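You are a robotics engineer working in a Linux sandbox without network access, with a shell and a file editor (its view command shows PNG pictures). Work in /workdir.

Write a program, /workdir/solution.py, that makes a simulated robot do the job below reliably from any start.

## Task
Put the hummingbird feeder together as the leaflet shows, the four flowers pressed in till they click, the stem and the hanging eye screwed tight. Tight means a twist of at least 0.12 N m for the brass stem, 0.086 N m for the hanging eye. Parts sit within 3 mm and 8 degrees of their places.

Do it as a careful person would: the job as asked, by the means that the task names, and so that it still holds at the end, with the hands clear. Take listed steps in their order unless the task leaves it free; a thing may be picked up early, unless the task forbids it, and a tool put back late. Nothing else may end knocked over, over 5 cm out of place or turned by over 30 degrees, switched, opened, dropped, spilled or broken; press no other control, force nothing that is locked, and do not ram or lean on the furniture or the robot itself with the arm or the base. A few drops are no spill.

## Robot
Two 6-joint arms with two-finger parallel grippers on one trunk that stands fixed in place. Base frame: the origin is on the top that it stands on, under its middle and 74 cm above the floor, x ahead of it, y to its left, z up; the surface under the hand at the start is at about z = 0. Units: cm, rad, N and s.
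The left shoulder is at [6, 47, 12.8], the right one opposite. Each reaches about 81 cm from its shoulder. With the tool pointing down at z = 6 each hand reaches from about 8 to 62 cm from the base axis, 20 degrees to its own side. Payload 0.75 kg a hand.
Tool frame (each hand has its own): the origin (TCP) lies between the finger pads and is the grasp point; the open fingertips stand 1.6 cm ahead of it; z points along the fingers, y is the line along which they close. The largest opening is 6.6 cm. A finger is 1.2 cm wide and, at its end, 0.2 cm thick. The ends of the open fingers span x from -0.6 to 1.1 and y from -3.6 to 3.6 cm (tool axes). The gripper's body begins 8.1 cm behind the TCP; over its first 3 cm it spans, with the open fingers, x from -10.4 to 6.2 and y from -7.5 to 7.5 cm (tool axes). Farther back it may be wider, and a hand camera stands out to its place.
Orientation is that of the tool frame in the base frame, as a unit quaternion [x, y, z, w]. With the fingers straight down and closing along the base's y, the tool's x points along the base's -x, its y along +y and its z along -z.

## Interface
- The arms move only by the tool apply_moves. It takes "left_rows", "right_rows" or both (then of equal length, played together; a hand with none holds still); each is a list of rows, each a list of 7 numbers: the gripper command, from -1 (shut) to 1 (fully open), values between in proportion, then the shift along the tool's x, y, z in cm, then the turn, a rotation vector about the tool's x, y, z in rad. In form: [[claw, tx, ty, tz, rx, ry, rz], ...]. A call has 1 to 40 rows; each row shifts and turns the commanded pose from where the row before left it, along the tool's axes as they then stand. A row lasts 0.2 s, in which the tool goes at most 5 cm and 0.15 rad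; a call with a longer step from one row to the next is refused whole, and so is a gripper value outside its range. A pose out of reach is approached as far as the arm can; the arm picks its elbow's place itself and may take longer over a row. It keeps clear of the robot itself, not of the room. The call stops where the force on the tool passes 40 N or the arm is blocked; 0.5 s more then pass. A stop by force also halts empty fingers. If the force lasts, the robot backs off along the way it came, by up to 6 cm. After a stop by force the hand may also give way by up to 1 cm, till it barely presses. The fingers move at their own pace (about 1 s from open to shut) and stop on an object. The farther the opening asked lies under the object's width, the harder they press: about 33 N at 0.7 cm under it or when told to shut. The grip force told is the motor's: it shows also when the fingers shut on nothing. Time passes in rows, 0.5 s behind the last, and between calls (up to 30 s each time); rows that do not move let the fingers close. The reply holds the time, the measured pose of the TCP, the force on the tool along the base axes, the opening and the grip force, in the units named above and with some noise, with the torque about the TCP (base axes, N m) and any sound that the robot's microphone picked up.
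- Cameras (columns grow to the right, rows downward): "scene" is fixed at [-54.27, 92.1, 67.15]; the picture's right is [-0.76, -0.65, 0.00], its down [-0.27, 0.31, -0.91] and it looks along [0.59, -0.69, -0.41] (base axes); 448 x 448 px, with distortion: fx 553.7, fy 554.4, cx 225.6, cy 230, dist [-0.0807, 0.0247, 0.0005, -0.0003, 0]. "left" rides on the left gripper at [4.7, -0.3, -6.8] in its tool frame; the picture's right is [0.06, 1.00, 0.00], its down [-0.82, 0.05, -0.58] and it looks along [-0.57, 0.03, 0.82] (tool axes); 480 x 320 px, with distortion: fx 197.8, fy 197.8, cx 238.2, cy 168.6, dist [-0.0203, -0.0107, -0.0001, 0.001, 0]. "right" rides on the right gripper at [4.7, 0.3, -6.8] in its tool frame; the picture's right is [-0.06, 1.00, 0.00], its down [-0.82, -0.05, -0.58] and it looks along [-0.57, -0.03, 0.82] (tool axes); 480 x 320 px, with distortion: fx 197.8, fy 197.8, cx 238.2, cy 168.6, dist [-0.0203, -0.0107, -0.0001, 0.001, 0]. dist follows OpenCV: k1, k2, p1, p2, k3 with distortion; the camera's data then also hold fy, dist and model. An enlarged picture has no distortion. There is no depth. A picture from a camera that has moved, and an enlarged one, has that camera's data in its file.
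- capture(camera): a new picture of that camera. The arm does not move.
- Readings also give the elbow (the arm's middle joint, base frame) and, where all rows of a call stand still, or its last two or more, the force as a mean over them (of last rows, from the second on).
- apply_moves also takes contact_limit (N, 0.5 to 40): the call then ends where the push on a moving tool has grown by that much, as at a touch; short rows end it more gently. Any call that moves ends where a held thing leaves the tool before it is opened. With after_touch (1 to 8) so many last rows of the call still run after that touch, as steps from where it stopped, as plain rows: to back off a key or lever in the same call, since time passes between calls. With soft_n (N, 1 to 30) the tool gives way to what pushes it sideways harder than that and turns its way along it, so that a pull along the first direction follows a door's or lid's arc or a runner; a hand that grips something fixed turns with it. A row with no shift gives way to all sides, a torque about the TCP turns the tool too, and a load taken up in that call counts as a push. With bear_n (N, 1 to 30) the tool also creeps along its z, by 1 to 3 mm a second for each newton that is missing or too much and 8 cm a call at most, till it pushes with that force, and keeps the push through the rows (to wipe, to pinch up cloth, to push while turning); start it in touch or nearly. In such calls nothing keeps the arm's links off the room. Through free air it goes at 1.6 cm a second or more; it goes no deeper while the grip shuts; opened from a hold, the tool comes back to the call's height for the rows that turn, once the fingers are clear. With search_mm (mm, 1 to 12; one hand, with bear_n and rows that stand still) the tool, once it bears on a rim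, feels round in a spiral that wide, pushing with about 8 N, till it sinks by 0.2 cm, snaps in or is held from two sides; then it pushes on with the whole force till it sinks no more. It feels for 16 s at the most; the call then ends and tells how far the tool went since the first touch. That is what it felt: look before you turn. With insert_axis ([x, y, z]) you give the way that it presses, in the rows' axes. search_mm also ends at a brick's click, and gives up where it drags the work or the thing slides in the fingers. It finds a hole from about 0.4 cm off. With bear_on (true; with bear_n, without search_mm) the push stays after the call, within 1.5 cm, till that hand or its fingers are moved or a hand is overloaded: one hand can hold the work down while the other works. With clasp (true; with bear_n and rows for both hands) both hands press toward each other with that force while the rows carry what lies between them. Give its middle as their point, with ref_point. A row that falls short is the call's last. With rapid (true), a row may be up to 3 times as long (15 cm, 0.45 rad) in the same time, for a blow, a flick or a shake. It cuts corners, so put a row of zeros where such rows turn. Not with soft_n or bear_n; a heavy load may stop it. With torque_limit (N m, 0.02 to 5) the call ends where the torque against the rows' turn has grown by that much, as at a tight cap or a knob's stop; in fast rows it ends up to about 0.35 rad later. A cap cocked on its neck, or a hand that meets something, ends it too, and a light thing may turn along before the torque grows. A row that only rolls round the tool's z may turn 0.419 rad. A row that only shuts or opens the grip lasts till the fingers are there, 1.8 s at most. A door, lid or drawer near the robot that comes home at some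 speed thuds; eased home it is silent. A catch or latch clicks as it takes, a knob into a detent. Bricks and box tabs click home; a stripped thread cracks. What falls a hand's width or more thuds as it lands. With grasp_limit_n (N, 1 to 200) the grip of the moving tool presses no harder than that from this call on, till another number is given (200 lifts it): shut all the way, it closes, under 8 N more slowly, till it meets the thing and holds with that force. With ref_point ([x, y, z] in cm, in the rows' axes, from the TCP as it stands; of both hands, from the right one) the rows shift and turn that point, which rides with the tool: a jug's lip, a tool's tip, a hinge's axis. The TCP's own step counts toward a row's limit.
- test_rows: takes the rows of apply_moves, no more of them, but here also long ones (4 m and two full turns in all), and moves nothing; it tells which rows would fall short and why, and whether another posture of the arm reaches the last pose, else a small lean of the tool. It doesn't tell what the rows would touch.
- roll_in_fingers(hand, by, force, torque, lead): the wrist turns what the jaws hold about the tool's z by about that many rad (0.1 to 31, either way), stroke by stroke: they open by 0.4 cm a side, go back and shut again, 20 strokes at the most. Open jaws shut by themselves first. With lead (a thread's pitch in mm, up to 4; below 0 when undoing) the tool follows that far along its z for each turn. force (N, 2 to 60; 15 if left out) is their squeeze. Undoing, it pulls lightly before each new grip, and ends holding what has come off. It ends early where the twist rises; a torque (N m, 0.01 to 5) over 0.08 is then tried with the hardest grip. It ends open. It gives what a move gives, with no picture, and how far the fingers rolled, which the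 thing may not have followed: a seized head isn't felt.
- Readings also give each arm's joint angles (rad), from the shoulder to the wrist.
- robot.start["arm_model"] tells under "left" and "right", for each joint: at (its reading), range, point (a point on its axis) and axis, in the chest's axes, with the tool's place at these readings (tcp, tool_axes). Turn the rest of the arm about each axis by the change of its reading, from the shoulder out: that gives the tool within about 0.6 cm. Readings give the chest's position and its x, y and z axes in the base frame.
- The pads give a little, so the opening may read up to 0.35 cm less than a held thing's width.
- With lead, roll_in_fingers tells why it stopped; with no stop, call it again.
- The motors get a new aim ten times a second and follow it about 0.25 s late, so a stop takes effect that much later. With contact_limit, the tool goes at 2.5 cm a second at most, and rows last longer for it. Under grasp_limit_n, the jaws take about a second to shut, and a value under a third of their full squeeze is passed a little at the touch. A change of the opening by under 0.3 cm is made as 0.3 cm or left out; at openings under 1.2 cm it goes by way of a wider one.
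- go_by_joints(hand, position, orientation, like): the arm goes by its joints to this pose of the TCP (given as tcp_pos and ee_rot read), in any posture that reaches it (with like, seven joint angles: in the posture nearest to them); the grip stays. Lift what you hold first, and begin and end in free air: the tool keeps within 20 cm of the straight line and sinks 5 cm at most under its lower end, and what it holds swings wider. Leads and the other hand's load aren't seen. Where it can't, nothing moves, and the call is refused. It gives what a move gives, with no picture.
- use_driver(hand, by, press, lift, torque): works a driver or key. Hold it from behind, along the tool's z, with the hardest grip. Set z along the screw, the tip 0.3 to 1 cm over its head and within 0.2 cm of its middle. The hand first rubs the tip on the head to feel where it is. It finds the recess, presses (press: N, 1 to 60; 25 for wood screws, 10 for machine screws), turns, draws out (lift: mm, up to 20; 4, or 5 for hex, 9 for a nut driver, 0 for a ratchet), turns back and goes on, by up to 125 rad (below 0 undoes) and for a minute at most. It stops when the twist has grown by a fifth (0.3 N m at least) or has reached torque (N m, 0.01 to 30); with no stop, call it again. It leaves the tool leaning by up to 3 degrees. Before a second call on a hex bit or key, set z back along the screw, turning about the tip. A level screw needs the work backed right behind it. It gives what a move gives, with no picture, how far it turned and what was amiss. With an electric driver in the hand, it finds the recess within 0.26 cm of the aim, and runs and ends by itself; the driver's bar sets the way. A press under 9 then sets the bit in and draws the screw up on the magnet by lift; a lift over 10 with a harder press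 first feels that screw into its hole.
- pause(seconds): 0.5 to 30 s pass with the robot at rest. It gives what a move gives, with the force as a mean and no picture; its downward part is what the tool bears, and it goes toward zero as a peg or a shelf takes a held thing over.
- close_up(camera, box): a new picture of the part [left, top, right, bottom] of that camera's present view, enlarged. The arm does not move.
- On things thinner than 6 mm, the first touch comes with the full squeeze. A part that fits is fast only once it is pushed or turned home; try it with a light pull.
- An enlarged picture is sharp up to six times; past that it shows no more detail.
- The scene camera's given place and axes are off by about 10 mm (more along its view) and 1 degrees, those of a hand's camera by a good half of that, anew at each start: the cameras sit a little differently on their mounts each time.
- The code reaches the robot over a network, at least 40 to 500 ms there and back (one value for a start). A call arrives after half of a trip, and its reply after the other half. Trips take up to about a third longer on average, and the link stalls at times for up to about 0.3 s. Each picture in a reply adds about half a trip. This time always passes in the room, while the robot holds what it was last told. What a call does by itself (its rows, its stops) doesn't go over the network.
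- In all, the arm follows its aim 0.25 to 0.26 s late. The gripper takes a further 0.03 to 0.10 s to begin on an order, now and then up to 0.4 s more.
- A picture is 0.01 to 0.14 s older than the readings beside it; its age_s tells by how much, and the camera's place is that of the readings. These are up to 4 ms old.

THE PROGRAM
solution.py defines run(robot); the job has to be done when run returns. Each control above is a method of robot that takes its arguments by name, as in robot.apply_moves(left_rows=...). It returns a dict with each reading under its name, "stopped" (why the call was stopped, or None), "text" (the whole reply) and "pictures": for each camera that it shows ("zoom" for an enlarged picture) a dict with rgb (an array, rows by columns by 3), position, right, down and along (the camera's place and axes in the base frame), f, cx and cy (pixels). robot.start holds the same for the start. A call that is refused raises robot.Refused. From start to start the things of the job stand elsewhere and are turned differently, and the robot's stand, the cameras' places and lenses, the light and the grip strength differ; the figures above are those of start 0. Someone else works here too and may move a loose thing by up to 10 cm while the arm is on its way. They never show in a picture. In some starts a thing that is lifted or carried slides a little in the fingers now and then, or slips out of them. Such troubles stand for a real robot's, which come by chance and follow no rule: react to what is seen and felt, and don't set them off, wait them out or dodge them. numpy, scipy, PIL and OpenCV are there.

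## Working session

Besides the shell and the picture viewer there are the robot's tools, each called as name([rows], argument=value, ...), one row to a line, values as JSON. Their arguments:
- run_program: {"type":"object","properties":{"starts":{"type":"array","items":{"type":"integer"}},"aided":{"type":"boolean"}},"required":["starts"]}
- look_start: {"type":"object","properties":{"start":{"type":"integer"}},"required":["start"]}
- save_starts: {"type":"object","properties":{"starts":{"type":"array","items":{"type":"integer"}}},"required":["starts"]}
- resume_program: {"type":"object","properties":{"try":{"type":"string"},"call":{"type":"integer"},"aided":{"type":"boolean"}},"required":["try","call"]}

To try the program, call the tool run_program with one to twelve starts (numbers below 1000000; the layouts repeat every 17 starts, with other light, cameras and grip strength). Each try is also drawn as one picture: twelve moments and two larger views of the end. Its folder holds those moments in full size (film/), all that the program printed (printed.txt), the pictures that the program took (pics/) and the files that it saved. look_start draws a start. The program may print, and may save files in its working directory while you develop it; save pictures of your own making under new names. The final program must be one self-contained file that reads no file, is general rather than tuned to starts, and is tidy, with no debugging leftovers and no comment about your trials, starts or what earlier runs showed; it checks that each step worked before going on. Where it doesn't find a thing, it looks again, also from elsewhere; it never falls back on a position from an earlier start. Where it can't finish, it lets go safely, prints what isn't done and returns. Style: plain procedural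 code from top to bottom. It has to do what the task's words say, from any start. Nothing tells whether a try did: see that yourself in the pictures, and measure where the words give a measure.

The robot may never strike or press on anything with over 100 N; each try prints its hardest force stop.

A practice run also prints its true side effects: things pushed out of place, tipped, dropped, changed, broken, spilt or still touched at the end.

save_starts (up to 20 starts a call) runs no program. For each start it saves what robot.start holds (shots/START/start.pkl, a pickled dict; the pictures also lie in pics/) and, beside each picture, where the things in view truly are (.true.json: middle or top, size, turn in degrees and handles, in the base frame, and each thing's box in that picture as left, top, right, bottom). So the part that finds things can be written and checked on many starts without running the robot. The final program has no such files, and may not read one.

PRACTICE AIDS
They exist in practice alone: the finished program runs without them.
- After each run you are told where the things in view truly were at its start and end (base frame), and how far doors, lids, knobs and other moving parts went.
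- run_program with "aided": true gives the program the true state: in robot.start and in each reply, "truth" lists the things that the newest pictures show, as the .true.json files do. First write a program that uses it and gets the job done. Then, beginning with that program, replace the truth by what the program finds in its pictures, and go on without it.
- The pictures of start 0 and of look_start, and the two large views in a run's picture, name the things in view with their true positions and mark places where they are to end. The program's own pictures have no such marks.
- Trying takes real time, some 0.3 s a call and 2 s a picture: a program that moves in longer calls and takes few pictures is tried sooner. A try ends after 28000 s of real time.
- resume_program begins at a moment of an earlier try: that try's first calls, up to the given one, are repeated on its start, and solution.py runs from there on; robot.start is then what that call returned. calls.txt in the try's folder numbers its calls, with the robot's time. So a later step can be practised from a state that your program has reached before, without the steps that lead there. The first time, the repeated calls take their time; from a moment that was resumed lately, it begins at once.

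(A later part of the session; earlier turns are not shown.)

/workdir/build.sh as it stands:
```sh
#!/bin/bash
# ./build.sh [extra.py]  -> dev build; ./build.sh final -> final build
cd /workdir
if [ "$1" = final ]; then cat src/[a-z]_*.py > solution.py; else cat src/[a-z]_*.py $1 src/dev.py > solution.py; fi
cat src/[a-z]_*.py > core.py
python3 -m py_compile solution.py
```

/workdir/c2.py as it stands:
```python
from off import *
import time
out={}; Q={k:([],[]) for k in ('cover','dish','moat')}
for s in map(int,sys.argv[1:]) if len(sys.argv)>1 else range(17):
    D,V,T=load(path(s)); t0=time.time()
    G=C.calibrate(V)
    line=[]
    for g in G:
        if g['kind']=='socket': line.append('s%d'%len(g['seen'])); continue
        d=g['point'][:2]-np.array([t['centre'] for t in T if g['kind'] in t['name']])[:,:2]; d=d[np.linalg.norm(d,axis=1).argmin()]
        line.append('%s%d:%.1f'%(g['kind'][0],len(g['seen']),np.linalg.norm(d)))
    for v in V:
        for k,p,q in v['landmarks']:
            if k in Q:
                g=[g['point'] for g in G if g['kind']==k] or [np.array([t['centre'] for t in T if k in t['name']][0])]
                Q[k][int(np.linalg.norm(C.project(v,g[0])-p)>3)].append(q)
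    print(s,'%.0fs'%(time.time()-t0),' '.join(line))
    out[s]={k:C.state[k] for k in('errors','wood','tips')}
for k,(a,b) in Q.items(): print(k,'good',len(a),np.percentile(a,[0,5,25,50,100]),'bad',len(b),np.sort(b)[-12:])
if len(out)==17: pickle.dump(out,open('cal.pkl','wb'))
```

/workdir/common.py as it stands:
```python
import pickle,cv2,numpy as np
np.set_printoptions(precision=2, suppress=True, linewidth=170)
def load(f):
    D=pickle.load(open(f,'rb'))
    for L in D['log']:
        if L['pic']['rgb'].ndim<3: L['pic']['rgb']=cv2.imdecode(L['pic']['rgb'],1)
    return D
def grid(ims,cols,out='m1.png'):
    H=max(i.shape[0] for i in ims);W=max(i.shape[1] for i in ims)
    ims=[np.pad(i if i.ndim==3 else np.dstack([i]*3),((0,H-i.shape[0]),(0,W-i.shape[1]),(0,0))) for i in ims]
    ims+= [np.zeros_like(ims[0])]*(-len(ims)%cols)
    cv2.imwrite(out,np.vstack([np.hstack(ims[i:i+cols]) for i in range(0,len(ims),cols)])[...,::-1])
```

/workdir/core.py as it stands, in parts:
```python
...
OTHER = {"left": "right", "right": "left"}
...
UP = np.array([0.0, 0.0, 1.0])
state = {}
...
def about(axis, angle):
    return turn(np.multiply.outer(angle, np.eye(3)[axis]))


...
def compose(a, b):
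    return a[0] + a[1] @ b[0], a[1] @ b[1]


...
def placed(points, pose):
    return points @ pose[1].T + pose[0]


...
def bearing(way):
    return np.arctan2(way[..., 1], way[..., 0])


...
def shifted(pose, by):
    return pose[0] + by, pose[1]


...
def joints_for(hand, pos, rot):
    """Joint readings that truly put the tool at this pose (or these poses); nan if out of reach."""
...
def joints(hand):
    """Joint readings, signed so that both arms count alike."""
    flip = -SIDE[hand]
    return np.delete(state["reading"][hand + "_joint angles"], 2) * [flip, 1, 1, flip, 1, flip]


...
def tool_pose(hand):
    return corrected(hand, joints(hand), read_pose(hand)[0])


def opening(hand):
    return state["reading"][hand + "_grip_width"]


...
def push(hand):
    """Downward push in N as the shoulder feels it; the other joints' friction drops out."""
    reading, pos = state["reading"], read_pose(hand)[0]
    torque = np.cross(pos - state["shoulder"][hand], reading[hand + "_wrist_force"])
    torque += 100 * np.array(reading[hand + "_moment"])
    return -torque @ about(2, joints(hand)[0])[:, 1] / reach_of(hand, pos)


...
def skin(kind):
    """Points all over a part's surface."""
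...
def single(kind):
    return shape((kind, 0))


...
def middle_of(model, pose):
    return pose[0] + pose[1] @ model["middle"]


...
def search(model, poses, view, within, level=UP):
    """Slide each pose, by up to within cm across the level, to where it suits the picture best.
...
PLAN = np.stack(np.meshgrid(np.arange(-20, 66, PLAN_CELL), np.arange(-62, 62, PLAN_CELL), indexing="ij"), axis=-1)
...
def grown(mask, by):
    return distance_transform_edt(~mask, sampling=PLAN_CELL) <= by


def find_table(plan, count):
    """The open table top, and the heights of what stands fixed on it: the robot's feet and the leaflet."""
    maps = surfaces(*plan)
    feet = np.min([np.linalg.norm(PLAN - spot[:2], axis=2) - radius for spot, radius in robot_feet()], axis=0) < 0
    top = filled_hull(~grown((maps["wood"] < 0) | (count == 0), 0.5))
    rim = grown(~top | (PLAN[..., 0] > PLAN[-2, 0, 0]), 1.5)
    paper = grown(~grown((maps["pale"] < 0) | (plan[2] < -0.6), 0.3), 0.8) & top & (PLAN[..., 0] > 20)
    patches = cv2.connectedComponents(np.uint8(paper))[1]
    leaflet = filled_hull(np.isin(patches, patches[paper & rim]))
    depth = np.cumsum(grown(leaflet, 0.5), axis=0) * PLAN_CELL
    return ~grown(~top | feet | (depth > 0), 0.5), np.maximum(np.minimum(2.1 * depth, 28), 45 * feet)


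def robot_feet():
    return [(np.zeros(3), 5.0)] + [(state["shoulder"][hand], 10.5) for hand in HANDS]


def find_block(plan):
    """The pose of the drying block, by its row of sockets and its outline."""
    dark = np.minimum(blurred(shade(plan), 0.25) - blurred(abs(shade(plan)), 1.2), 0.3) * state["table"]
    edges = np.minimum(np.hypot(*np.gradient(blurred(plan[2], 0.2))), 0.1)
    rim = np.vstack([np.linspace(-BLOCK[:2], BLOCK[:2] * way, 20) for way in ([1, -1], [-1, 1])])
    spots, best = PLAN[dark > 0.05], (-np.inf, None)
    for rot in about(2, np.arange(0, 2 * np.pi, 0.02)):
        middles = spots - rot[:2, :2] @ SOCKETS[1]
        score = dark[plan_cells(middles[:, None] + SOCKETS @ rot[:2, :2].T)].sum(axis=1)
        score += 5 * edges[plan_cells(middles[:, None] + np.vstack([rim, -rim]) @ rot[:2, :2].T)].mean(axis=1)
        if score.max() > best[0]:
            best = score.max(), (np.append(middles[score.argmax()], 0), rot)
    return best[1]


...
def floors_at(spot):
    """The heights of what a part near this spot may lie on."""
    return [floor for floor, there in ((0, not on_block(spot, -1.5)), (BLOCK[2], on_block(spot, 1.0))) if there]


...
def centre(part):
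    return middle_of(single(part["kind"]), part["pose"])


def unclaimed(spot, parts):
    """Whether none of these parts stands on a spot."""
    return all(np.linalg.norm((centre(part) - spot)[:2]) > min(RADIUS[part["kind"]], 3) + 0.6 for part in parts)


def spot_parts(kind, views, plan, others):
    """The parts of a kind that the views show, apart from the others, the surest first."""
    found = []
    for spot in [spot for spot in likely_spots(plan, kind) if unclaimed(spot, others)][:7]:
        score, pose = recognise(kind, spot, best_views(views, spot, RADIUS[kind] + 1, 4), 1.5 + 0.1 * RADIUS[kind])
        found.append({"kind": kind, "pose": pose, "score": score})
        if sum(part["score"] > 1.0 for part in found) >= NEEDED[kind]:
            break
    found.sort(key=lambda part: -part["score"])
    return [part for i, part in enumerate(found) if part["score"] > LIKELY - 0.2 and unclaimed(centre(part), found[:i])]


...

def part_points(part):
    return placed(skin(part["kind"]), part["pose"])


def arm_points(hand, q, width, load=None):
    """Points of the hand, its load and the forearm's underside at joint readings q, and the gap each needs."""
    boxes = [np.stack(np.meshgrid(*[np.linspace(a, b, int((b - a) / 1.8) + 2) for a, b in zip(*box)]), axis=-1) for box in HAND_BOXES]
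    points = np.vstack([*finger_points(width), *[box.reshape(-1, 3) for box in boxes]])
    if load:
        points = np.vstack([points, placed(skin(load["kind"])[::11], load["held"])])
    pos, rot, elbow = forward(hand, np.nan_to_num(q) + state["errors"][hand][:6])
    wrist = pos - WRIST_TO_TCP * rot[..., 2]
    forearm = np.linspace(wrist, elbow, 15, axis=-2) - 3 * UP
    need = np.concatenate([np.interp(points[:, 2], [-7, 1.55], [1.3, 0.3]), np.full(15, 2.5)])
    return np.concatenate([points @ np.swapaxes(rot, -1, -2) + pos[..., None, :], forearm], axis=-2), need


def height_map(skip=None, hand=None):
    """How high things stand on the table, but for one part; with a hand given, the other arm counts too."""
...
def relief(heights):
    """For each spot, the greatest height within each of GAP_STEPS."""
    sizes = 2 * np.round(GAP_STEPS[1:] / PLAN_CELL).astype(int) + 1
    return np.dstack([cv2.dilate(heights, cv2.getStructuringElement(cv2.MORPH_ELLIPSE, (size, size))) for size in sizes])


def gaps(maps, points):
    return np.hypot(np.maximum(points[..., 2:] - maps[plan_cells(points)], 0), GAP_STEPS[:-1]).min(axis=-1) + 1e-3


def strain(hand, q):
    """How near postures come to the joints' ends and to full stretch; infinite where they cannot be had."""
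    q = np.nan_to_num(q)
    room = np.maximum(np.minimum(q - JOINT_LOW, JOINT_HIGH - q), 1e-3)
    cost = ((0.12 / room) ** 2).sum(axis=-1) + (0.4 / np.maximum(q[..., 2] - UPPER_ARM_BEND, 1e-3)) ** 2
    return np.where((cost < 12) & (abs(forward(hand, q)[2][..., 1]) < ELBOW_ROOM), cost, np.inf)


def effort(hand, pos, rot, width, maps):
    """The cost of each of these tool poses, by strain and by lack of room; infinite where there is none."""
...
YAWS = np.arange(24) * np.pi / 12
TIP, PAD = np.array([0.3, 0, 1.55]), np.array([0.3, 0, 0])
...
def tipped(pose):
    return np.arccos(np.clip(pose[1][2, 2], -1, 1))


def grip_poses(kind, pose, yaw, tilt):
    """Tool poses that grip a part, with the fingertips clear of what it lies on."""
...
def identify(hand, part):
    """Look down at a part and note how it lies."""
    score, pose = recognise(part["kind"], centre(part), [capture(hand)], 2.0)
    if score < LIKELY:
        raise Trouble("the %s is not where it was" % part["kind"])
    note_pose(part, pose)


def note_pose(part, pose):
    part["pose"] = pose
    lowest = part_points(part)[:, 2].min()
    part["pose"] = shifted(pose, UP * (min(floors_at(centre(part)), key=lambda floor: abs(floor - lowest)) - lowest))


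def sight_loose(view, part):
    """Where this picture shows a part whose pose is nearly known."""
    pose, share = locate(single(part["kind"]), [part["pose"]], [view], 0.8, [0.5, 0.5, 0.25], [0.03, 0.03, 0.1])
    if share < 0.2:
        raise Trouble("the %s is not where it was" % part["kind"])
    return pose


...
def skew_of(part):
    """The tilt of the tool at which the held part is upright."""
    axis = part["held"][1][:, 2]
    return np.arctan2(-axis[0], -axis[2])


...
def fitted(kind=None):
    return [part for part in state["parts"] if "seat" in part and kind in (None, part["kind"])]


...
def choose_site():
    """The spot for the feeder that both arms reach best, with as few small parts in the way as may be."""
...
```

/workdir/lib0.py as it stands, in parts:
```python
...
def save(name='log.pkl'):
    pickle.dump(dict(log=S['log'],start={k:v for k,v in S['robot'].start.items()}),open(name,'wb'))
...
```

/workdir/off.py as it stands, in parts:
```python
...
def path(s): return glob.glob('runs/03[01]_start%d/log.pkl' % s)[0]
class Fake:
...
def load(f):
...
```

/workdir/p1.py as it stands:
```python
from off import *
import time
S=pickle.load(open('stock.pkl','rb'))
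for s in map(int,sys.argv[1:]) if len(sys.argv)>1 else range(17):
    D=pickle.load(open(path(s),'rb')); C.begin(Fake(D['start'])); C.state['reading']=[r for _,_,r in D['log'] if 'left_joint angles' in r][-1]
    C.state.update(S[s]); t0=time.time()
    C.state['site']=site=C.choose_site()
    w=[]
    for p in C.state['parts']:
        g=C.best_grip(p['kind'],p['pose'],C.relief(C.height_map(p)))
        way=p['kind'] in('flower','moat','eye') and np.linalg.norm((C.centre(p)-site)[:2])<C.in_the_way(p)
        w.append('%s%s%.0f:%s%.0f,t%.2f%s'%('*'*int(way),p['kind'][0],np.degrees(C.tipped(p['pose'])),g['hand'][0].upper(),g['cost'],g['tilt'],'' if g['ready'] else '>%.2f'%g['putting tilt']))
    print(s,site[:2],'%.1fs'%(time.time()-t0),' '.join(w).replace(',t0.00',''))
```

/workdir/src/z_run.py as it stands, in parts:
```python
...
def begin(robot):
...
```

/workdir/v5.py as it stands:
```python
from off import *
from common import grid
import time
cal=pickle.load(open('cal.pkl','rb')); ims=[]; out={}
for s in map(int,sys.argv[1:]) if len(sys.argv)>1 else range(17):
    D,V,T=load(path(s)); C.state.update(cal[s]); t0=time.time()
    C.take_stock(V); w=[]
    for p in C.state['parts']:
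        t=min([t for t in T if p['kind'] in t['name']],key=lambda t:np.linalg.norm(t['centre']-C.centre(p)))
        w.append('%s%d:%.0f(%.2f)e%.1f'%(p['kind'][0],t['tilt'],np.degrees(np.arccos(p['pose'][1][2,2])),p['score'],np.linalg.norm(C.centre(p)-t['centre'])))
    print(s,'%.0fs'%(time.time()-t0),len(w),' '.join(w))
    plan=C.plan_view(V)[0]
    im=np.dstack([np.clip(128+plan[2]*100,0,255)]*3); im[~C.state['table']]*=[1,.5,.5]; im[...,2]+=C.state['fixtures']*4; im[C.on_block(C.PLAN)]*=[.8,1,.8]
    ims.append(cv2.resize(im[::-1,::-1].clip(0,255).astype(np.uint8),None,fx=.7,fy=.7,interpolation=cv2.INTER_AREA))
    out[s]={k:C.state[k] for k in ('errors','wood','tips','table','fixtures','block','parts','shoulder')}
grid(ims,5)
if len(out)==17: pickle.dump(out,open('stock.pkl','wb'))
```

```bash
cd /workdir && python3 - <<'E'
from PIL import Image
ims=[Image.open(f'shots/{s}/pics/000_scene.png').resize((336,336)) for s in range(17)]
W=Image.new('RGB',(336*6,336*3))
for i in range(17): W.paste(ims[i],(336*(i%6),336*(i//6)))
W.save('m1.png')
E
```

```text
(no output)
```

View /workdir/m1.png

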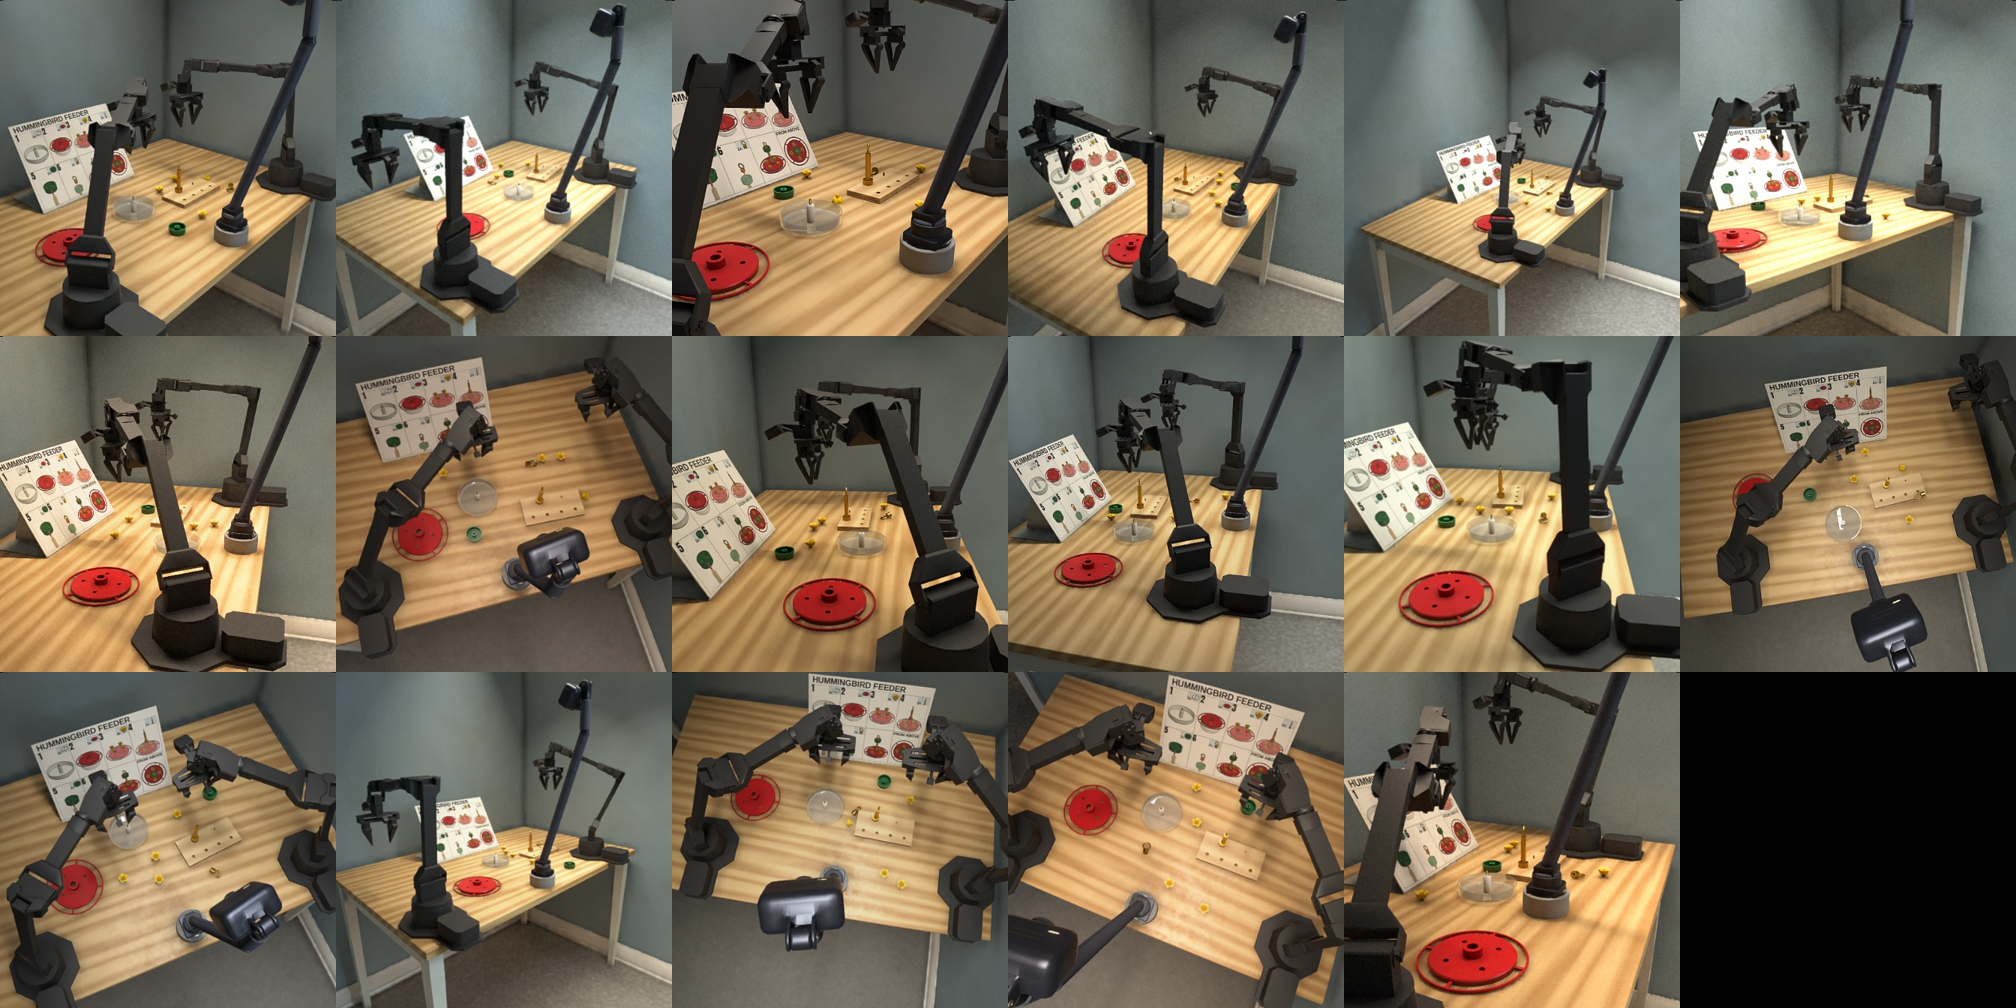

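```bash
cd /workdir && cat > p2.py <<'E'
from off import *
S=pickle.load(open('stock.pkl','rb'))
s=1
D=pickle.load(open(path(s),'rb')); C.begin(Fake(D['start'])); C.state['reading']=[r for _,_,r in D['log'] if 'left_joint angles' in r][-1]
C.state.update(S[s]); C.state['site']=C.choose_site()
for p,h in ((C.state['parts'][0],'left'),(C.state['parts'][3],'right'),(C.state['parts'][-1],'right')):
  for t in (0,-0.66):
    pos,rot=C.grip_poses(p['kind'],p['pose'],C.YAWS[::4],np.full(6,t)); q=C.joints_for(h,pos,rot); maps=C.relief(C.height_map(p))
    print(p['kind'],pos[0],'\n',np.column_stack([q,C.strain(h,q),C.effort(h,pos,rot,4,maps)]))
    pts,need=C.arm_points(h,q,4); tight=need/C.gaps(maps,pts); print(tight.max(1),tight.argmax(1),pts.shape,(pts[...,2]/need).min(1))
E
python3 p2.py; grep -B3 -A1 "upper arm on" runs/*/printed.txt | cut -c1-220
```

```text
cover [23.77 26.53  2.9 ] 
 [[-0.85 -0.04  2.35 -0.02  0.83 -0.85  0.14   inf]
 [-0.85 -0.05  2.36 -0.02  0.83 -1.89  0.15   inf]
 [-0.86 -0.06  2.37 -0.02  0.83 -2.95   inf   inf]
 [-0.87 -0.05  2.36 -0.02  0.83  2.28  0.17   inf]
 [-0.87 -0.05  2.35 -0.02  0.83  1.23  0.14   inf]
 [-0.86 -0.04  2.35 -0.02  0.83  0.19  0.14   inf]]
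[2500. 2500. 2500. 2500. 2500. 2500.] [584 584 584 584 584 584] (6, 588, 3) [4.5 4.5 4.5 4.5 4.5 4.5]
cover [24.17 26.53  2.56] 
 [[-0.59  0.32  2.03 -0.37  1.38 -0.41  0.12  0.14]
 [-0.37  0.05  2.45 -0.85  0.95 -0.8   0.14   inf]
 [-0.7  -0.27  2.83 -1.79  0.21 -1.07   inf   inf]
 [-1.35 -0.07  2.61  1.04  0.75  0.94  0.23   inf]
 [-1.23  0.24  2.15  0.49  1.25  0.58  0.11  3.3 ]
 [-0.92  0.39  1.9   0.06  1.5   0.1   0.13  0.15]]
[   0.1  2500.   2500.   2500.      1.25    0.1 ] [444 585 577 582 587 444] (6, 588, 3) [2.11 2.11 2.11 2.11 2.11 2.11]
stem [ 29.91 -30.74   8.58] 
 [[ 0.58 -0.11  2.2   0.04  1.06  0.59  0.1    inf]
 [ 0.59 -0.11  2.2   0.04  1.06 -0.45  0.1    inf]
 [ 0.6  -0.12  2.2   0.04  1.06 -1.49  0.11   inf]
 [ 0.6  -0.13  2.21  0.04  1.06 -2.54  0.19   inf]
 [ 0.58 -0.13  2.22  0.04  1.06  2.68  0.31   inf]
 [ 0.58 -0.12  2.21  0.04  1.06  1.63  0.11   inf]]
[2500. 2500. 2500. 2500. 2500. 2500.] [583 583 583 583 583 583] (6, 588, 3) [10.22 10.22 10.22 10.22 10.22 10.22]
stem [ 30.06 -30.74   8.32] 
 [[ 0.41  0.28  1.84  0.3   1.63  0.35  0.15  1.55]
 [ 0.72  0.3   1.81 -0.14  1.66 -0.27  0.16  0.24]
 [ 0.99  0.08  2.15 -0.55  1.32 -0.83  0.11   inf]
 [ 0.97 -0.32  2.58 -0.87  0.7  -1.5   0.23   inf]
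 [ 0.28 -0.37  2.63  0.94  0.57  1.68  0.37   inf]
 [ 0.16  0.02  2.22  0.7   1.24  0.89  0.1    inf]]
[   0.83    0.2  2500.   2500.   2500.   2500.  ] [587 444 586 579 578 585] (6, 588, 3) [6.54 6.54 6.54 6.54 6.54 6.54]
eye [41.43 -8.72  1.8 ] 
 [[ 0.81  0.7   1.22  0.04  1.23  0.81  0.25   inf]
 [ 0.82  0.7   1.22  0.04  1.23 -0.23  0.25  1.15]
 [ 0.82  0.69  1.23  0.04  1.22 -1.27  0.25  1.12]
 [ 0.82  0.68  1.25  0.04  1.22 -2.32  0.27  0.64]
 [ 0.81  0.68  1.25  0.04  1.21  2.91 10.21 10.9 ]
 [ 0.81  0.69  1.24  0.04  1.22  1.86  0.25  1.34]]
[1300.      0.65    0.65    0.42    0.58    0.72] [444  98 107 548 215 206] (6, 588, 3) [0.82 0.82 0.82 0.82 0.82 0.82]
eye [41.98 -8.72  1.41] 
 [[  nan   nan   nan   nan   nan   nan   inf   inf]
 [  nan   nan   nan   nan   nan   nan   inf   inf]
 [ 1.03  0.97  0.85 -0.52  1.67 -1.01  0.81   inf]
 [ 1.03  0.53  1.7  -0.84  0.76 -1.49  0.2    inf]
 [ 0.74  0.41  1.92  0.86  0.25  2.1    inf   inf]
 [ 0.56  0.68  1.42  0.79  1.14  1.26  0.21   inf]]
[2500.   2500.      0.4  1300.      2.22 1300.  ] [585 585 206 442  25 204] (6, 588, 3) [15.92 15.92  0.21  0.21  0.21  0.21]
runs/007_start10/printed.txt:stopped stopped in row 7 (right hand): the arm was blocked (upper arm on something outside); the commanded pose is now the measured one
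runs/007_start10/printed.txt:stopped stopped in row 3 (right hand): the arm was blocked (upper arm on something outside); the commanded pose is now the measured one
runs/007_start10/printed.txt-stopped stopped in row 4 (right hand): the force on the tool passed its limit at 40 N (the readings are from after the stop); the commanded pose is now the measured one
```

```bash
cd /workdir && cat > ed.py <<'E'
def sub(f,a,b,n=1):
    f='/workdir/src/'+f if '/' not in f else f
    import glob; f=glob.glob(f+'*')[0]
    s=open(f).read(); assert s.count(a)>=1,(f,a); open(f,'w').write(s.replace(a,b) if n==0 else s.replace(a,b,n))
def cut(f,start,end):
    import glob; f=glob.glob('/workdir/src/'+f+'*')[0]
    s=open(f).read(); i=s.index(start); j=s.index(end,i+1) if end else len(s); t=s[i:j]; open(f,'w').write(s[:i]+s[j:]); return t
def put(f,name,text):
    """replace a whole top-level function"""
    import glob,re; f=glob.glob('/workdir/src/'+f+'*')[0]
    s=open(f).read(); i=s.index('def %s('%name); m=re.search(r'\n\n\n(?=\S)',s[i:]); j=i+m.start() if m else len(s.rstrip('\n'))
    open(f,'w').write(s[:i]+text.strip('\n')+s[j:])
E
python3 - <<'E'
from ed import *
sub('g_','''    feet = np.min([np.linalg.norm(PLAN - spot[:2], axis=2) - radius for spot, radius in robot_feet()], axis=0) < 0
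''','''    bases = np.min([np.linalg.norm(PLAN - spot[:2], axis=2) for spot in state["shoulder"].values()], axis=0)
    feet = np.select([np.linalg.norm(PLAN, axis=2) < 5, bases < 7, bases < 10.5], [45, 18, 2.5])
''')
sub('g_','grown(~top | feet | (depth > 0), 0.5), np.maximum(np.minimum(2.1 * depth, 28), 45 * feet)','grown(~top | (feet > 0) | (depth > 0), 0.5), np.maximum(np.minimum(2.1 * depth, 28), feet)')
cut('g_','def robot_feet','def find_block')
t=cut('i_','def note_pose','def sight_loose')
cut('h_','def part_points','def arm_points')
sub('g_','def unclaimed(','''def part_points(part):
    return placed(skin(part["kind"]), part["pose"])


def grounded(kind, pose):
    """A pose as it was seen, set down on what the part lies on."""
    lowest = placed(skin(kind), pose)[:, 2].min()
    return shifted(pose, UP * min((floor - lowest for floor in floors_at(middle_of(single(kind), pose))), key=abs))


def unclaimed(''')
sub('g_','found.append({"kind": kind, "pose": pose, "score": score})','found.append({"kind": kind, "pose": grounded(kind, pose), "score": score})')
sub('i_','    note_pose(part, pose)\n','    part["pose"] = grounded(part["kind"], pose)\n')
E
./build.sh && python3 c2.py | tail -20 && python3 v5.py | cut -c1-200 && python3 p1.py
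```

```text
0 18s 9 c0:1(1.49)e0.9 d0:1(1.00)e0.8 m0:180(0.93)e0.8 s0:0(1.37)e0.6 f180:179(1.44)e0.4 f0:0(1.30)e0.6 f0:1(1.29)e0.7 f0:1(1.26)e0.7 e104:95(1.31)e0.6
1 18s 9 c0:0(1.48)e0.1 d0:0(1.09)e0.2 m0:1(1.38)e0.2 s0:0(1.31)e0.3 f0:0(1.27)e0.4 f0:0(1.26)e0.3 f0:1(1.25)e0.3 f0:0(1.19)e0.2 e104:101(1.08)e0.3
2 20s 9 c0:1(1.63)e0.5 d0:1(1.07)e0.3 m0:1(1.44)e0.4 s0:0(1.32)e0.2 f0:0(1.34)e0.0 f0:0(1.30)e0.3 f180:180(1.19)e0.3 f0:45(1.15)e0.9 e104:101(1.03)e0.2
3 20s 9 c0:0(1.63)e0.3 d0:1(1.07)e0.3 m0:1(1.39)e0.2 s0:1(1.36)e0.2 f0:0(1.31)e0.1 f0:0(1.21)e0.1 f0:0(1.15)e0.2 f0:0(1.11)e0.2 e104:100(1.15)e0.2
4 16s 9 c0:0(1.66)e0.2 d0:1(1.06)e0.1 m0:1(1.39)e0.1 s0:0(1.50)e0.1 f0:1(1.34)e0.1 f0:1(1.33)e0.2 f0:0(1.22)e0.2 f0:40(1.17)e0.7 e104:92(1.24)e0.2
5 18s 9 c0:0(1.56)e0.1 d0:0(1.01)e0.1 m0:1(1.41)e0.2 s0:0(1.51)e0.3 f0:1(1.30)e0.4 f0:0(1.28)e0.3 f0:1(1.25)e0.4 f0:47(1.19)e0.7 e104:103(1.27)e0.4
6 26s 9 c0:0(1.48)e0.3 d0:1(0.96)e0.4 m0:1(1.33)e0.3 s0:1(1.41)e0.3 f0:1(1.19)e0.4 f0:0(1.15)e0.4 f0:0(1.14)e0.3 f0:0(1.02)e0.3 e105:96(1.26)e0.3
7 19s 9 c0:0(1.66)e1.0 d0:0(1.03)e0.9 m0:180(1.11)e0.8 s0:0(1.47)e0.7 f0:0(1.42)e1.0 f0:1(1.34)e0.5 f0:1(1.33)e0.5 f53:56(1.13)e0.4 e105:100(1.24)e0.7
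8 20s 9 c0:0(1.65)e0.4 d0:0(0.93)e0.5 m0:1(1.48)e0.4 s0:0(1.45)e0.5 f0:1(1.32)e0.4 f0:1(1.23)e0.5 f0:1(1.20)e0.4 f0:1(1.19)e0.5 e104:1(0.90)e2.4
9 13s 9 c0:0(1.66)e0.2 d0:2(1.02)e0.3 m0:1(1.50)e0.3 s0:0(1.41)e0.2 f0:0(1.35)e0.3 f0:0(1.34)e0.4 f0:0(1.33)e0.3 f0:0(1.28)e0.2 e104:97(1.29)e0.4
10 14s 9 c0:0(1.65)e0.3 d0:1(1.04)e0.3 m0:0(1.50)e0.4 s0:0(1.41)e0.3 f0:0(1.30)e0.3 f0:1(1.22)e0.3 f0:0(1.21)e0.3 f0:0(1.15)e0.3 e104:107(1.25)e0.2
11 14s 9 c0:0(1.61)e0.3 d0:0(1.07)e0.3 m0:1(1.30)e0.3 s0:0(1.59)e0.4 f180:179(1.44)e0.5 f0:0(1.35)e0.4 f0:0(1.30)e0.4 f0:0(1.29)e0.4 e105:102(1.29)e0.5
12 11s 9 c0:0(1.64)e0.4 d0:2(0.97)e0.4 m0:1(1.56)e0.5 s0:0(1.55)e0.3 f0:0(1.33)e0.4 f0:1(1.33)e0.4 f0:0(1.29)e0.5 f0:1(1.25)e0.4 e104:96(1.24)e0.5
13 17s 9 c0:1(1.61)e0.9 d0:0(1.03)e0.9 m0:1(1.37)e0.8 s0:1(1.32)e0.9 f0:0(1.31)e0.9 f0:0(1.25)e1.0 f0:0(1.18)e0.9 f0:0(1.13)e1.0 e104:103(1.20)e1.0
14 19s 9 c0:0(1.61)e0.2 d0:1(0.99)e0.2 m0:1(1.42)e0.2 s0:0(1.36)e0.3 f0:0(1.31)e0.3 f0:1(1.30)e0.3 f0:0(1.22)e0.3 f84:81(1.08)e0.2 e87:1(0.98)e1.5
15 15s 9 c0:0(1.68)e0.2 d0:1(1.02)e0.2 m0:1(1.50)e0.3 s0:1(1.46)e0.3 f0:0(1.36)e0.3 f0:0(1.30)e0.3 f0:0(1.22)e0.4 f0:49(1.12)e0.4 e105:99(1.29)e0.3
16 14s 9 c0:0(1.70)e0.3 d0:0(1.01)e0.2 m0:179(1.24)e0.2 s0:0(1.44)e0.2 f0:1(1.30)e0.3 f0:0(1.28)e0.4 f0:0(1.26)e0.3 f0:0(1.12)e0.2 e104:78(1.11)e0.7
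0 [18.  2.] 1.1s c1:L0 d1:L0 *m180:L16,t-0.66>0.87 s0:R0 f179:R15,t-0.66>0.87 f0:R0 f1:R1 *f1:R0 e95:R10,t-0.66>0.87
1 [18.  0.] 1.0s c0:L0 d0:R0 m1:R0 s0:R0 f0:R0 f0:R1 f1:R1,t-0.30 f0:R0 e101:R14,t0.87>-0.66
2 [18.  0.] 0.9s c1:L0 d1:L0 m1:R1,t-0.15 s0:R0 f0:R0 f0:R1,t-0.30 f180:R17,t-0.55>0.87 f45:R1,t0.60 e101:Linf,t-0.66>0.87
3 [19.   0.5] 1.0s c0:L0 d1:L0 m1:R0 s1:R0 f0:R0 f0:R0 f0:R1,t-0.15 f0:R0 e100:R11,t-0.55>0.87
4 [19.5  0. ] 0.7s c0:L0 d1:L0 m1:R1,t0.15 s0:R0 f1:L4,t-0.45 f1:R0 *f0:L0 f40:R1,t-0.45 e92:R19>0.00
5 [18.  0.] 0.8s c0:L0 d0:L0 m1:L1,t-0.15 s0:R0 f1:R1,t-0.15 f0:R0 f1:R0 f47:R1,t0.60 e103:Linf,t-0.66>0.87
6 [19.   0.5] 0.9s c0:L0 d1:L0 m1:R0 s1:R0 f1:R1,t0.15 f0:L1,t0.15 f0:R0 f0:R0 e96:R20,t-0.15>-0.15
7 [18.  0.] 0.7s c0:L0 d0:L0 *m180:L15,t-0.66>0.87 s0:R0 f0:L0 f1:R0 f1:R0 f56:R3,t0.60 e100:R12,t-0.55>0.87
8 [22.03  2.58] 0.9s c0:L0 d0:L0 m1:L1 s0:R0 f1:L0 f1:R1 f1:R0 f1:R0,t-0.15 e1:R0
9 [18.  0.] 1.0s c0:L0 d2:L0 m1:R2,t0.30 s0:R0 f0:L1,t0.15 f0:R0 f0:R0 *f0:L0 e97:R11,t-0.55>0.87
10 [18.  0.] 1.0s c0:L0 d1:L0 m0:L1,t-0.15 s0:R0 f0:R1,t-0.30 f1:R0 f0:R0 *f0:R0 *e107:R15,t-0.66>0.87
11 [18.  1.] 1.0s c0:L0 d0:L0 m1:L0 s0:R0 f179:R16,t-0.66>0.87 f0:R1,t-0.15 f0:R0 f0:R0 e102:R11,t-0.66>0.87
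12 [18.  0.] 1.0s c0:L0 d2:L0 m1:R0 s0:R0 f0:R0 *f1:L0 f0:L0 *f1:L0 e96:R10,t-0.66>0.87
13 [18.  0.] 0.8s c1:L0 d0:R0 m1:R0 s1:R0 f0:R0 f0:R0 f0:R1,t-0.15 f0:R0 e103:R18,t-0.15>-0.15
14 [17.5  3. ] 1.0s c0:L0 d1:L0 m1:R1 s0:R0 f0:R0 f1:R0 f0:R0 *f81:Linf,t-0.66>0.75 *e1:Linf,t-0.66>-0.66
15 [21.5  0.5] 1.0s c0:L0 d1:L0 m1:R1 s1:R0 f0:R0 f0:R1,t-0.30 f0:R1,t-0.15 f49:R1,t0.75 *e99:L19,t0.15>0.15
16 [18.  -0.5] 1.1s c0:L0 d0:L0 m179:R16,t0.87>-0.66 s0:R0 f1:R1 f0:L1,t-0.15 f0:R0 f0:R0 e78:R10,t-0.30>0.87Traceback (most recent call last):
  File "/workdir/c2.py", line 13, in <module>
    for k,p,q in v['landmarks']:
        ^^^^^
ValueError: not enough values to unpack (expected 3, got 2)
```

```bash
cd /workdir && python3 - <<'E'
s=open('c2.py').read()
i=s.index("    for v in V:"); j=s.index("    print(s,'%.0fs'")
s=s[:i]+s[j:]; s='\n'.join(l for l in s.split('\n') if not l.startswith('for k,(a,b)'))
open('c2.py','w').write(s)
E
cat > src/dev.py <<'E'


# ================================================================ DEV ONLY
import pickle, time, traceback, copy, sys
np.set_printoptions(precision=2, suppress=True, linewidth=170)
LOG = []; EVENTS = []; FIXED = {}
class Spy:
    def __init__(s, robot): s.r = robot; s.start = robot.start; s.Refused = robot.Refused; s.n = 0; s.truth = robot.start.get('truth')
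    def __getattr__(s, name):
        def call(**kw):
            r = getattr(s.r, name)(**kw); s.n += 1
            if r.get('truth'): s.truth = r['truth']
            e = {k: v for k, v in r.items() if k not in ('pictures', 'text')}
            e['pictures'] = {c: dict(p, rgb=cv2.imencode('.jpg', p['rgb'][..., ::-1], [1, 97, cv2.IMWRITE_JPEG_SAMPLING_FACTOR, cv2.IMWRITE_JPEG_SAMPLING_FACTOR_444])[1]) for c, p in r.get('pictures', {}).items()}
            if e['pictures']: e['state'] = copy.deepcopy({k: state[k] for k in ('parts', 'feeder', 'site', 'claw', 'aim', 'trail', 'errors') if k in state})
            heard = [l for l in r['text'].splitlines() if l.startswith('heard')]; e['heard'] = heard
            LOG.append((name, kw, e))
            if r.get('stopped'): say('stopped:', r['stopped'][:90])
            if heard: say(*heard)
            return r
        return call
DEPTH = [0]
def say(*a): print('%4d %5.0f %s' % (state['robot'].n, state['reading']['clock'], ' ' * DEPTH[0]), *a)
def dev_truth(name, near=None):
    T = [t for t in (state['robot'].truth or []) if name in t['name'] and (name != 'feeder')]
    return sorted(T, key=lambda t: 0 if near is None else np.linalg.norm(t['centre'] - near))
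def vs(kind, pose):
    c = middle_of(single(kind), pose); T = dev_truth(kind, c)
    return '%s %s t%.0f' % (kind, c, np.degrees(tipped(pose))) + (' | true t%d err %s' % (T[0]['tilt'], c - T[0]['centre']) if T else '')
LAST = {}
def trace(name, before=None, after=None):
    f = globals().get(name)
    if f is None: return
    def g(*a, **k):
        if before: say(name, before(*a, **k))
        DEPTH[0] += bool(before)
        try: r = f(*a, **k)
        finally: DEPTH[0] -= bool(before)
        LAST[name] = r
        if after:
            t = after(r, *a, **k)
            if t is not None: say(name + ':', t)
        if name in ('sight_held', 'sight_feeder', 'sight_loose', 'aim'): EVENTS.append((state['robot'].n, name, copy.deepcopy(r), a[1]['kind'] if len(a) > 1 and isinstance(a[1], dict) else None))
        return r
    globals()[name] = g
def hand_state(h): return '%s tip %s push %.1f w %.2f' % (h[0].upper(), placed(TIP, tool_pose(h)), push(h), opening(h))
for n in ('set_dish', 'fit_cover', 'fit_flower', 'fit_stem', 'fit_moat', 'fit_eye', 'recover', 'look_around', 'tighten_stem', 'tighten_eye', 'hold_feeder', 'screw_down', 'press_flower'): trace(n, lambda *a: '=====')
for n in ('fit', 'locate', 'recognise', 'best_grip'): trace(n)
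trace('take_stock', None, lambda r, *a: ' '.join('%s%.0f%s' % (p['kind'], np.degrees(tipped(p['pose'])), centre(p)[:2].round().astype(int)) for p in state['parts']))
trace('choose_site', None, lambda r: r)
trace('take', lambda p: p['kind'], lambda r, p: '%s %s skew %.2f foot %s' % (hand_state(r[0]), r[1], skew_of(p), p['held'][0]))
trace('identify', None, lambda r, h, p: '%s %.2f %s  grip %s' % (h, LAST['recognise'][0], vs(p['kind'], LAST['recognise'][1]), {k: round(float(v), 2) for k, v in LAST['best_grip'].items() if k != 'hand'}))
trace('sight_loose', None, lambda r, v, p: '%.2f %s' % (LAST['locate'][1], vs(p['kind'], r)))
trace('sight_held', None, lambda r, v, p: '%.2f %s  held %s ax %s' % (LAST['locate'][1], vs(p['kind'], r), p['held'][0], p['held'][1][:2, 2]))
trace('sight_feeder', None, lambda r, v, *a: '%.2f %s lean %s' % (LAST['fit'][1], vs('cover', compose(r, (2.1 * UP, np.eye(3)))) if fitted('cover') else vs('dish', r), r[1][:2, 2]))
trace('put_down', lambda h, p, s: p['kind'], lambda r, h, p, s: vs(p['kind'], p['pose']))
trace('enter', lambda h, p, *a: p['kind'])
def aim_note(r, h, p, entry, viewer):
    tool = tool_pose(h); d = placed(p['held'][0], r) - placed(p['held'][0], tool); A = about(2, bearing(tool[1][:, 0])); t = ''
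    T, F = dev_truth(p['kind'], placed(p['held'][0], tool)), dev_truth('cover' if fitted('cover') else 'dish')
    if T and F and p['kind'] != 'flower': t = 'true %s' % (np.append(np.subtract(F[0]['centre'], T[0]['centre'])[:2], entry[2] - T[0]['foot_top_z'][0]) @ A)
    elif T: t = 'true z %.2f' % (entry[2] - T[0]['foot_top_z'][0])
    return 'move %s %s' % (d @ A, t)
trace('aim', None, aim_note)
trace('sink', None, lambda r, h, pt, z, *a: '%s gap %.2f %s' % (r, placed(pt, tool_pose(h))[2] - z, hand_state(h)))
trace('press_home', None, lambda r, h, f: '%s %s' % (r, hand_state(h)))
trace('roll', None, lambda r, h, a, *b, **k: None if a < 0 else 'q5 %.2f Mz %.2f %s other %.0f' % (joints(h)[5], state['reading'][h + '_moment'][2], hand_state(h), push(OTHER[h])))
main_run = run
def run(robot):
    t0 = time.time()
    try:
        main_run(Spy(robot))
    except Exception:
        print(''.join(traceback.format_exc().splitlines(True)[-40:]).replace('^', '').replace('~', ''))
    finally:
        st = {k: v for k, v in robot.start.items() if k != 'pictures'}
        pickle.dump(dict(start=st, log=LOG, events=EVENTS, fixed={k: state.get(k) for k in ('errors', 'wood', 'tips', 'table', 'fixtures', 'block')}), open('log.pkl', 'wb'))
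        print('calls', len(LOG), 'real', round(time.time() - t0), 'cpu', round(time.process_time()), 'clock', state['reading']['clock'])
E
./build.sh
```

```text
(no output)
```

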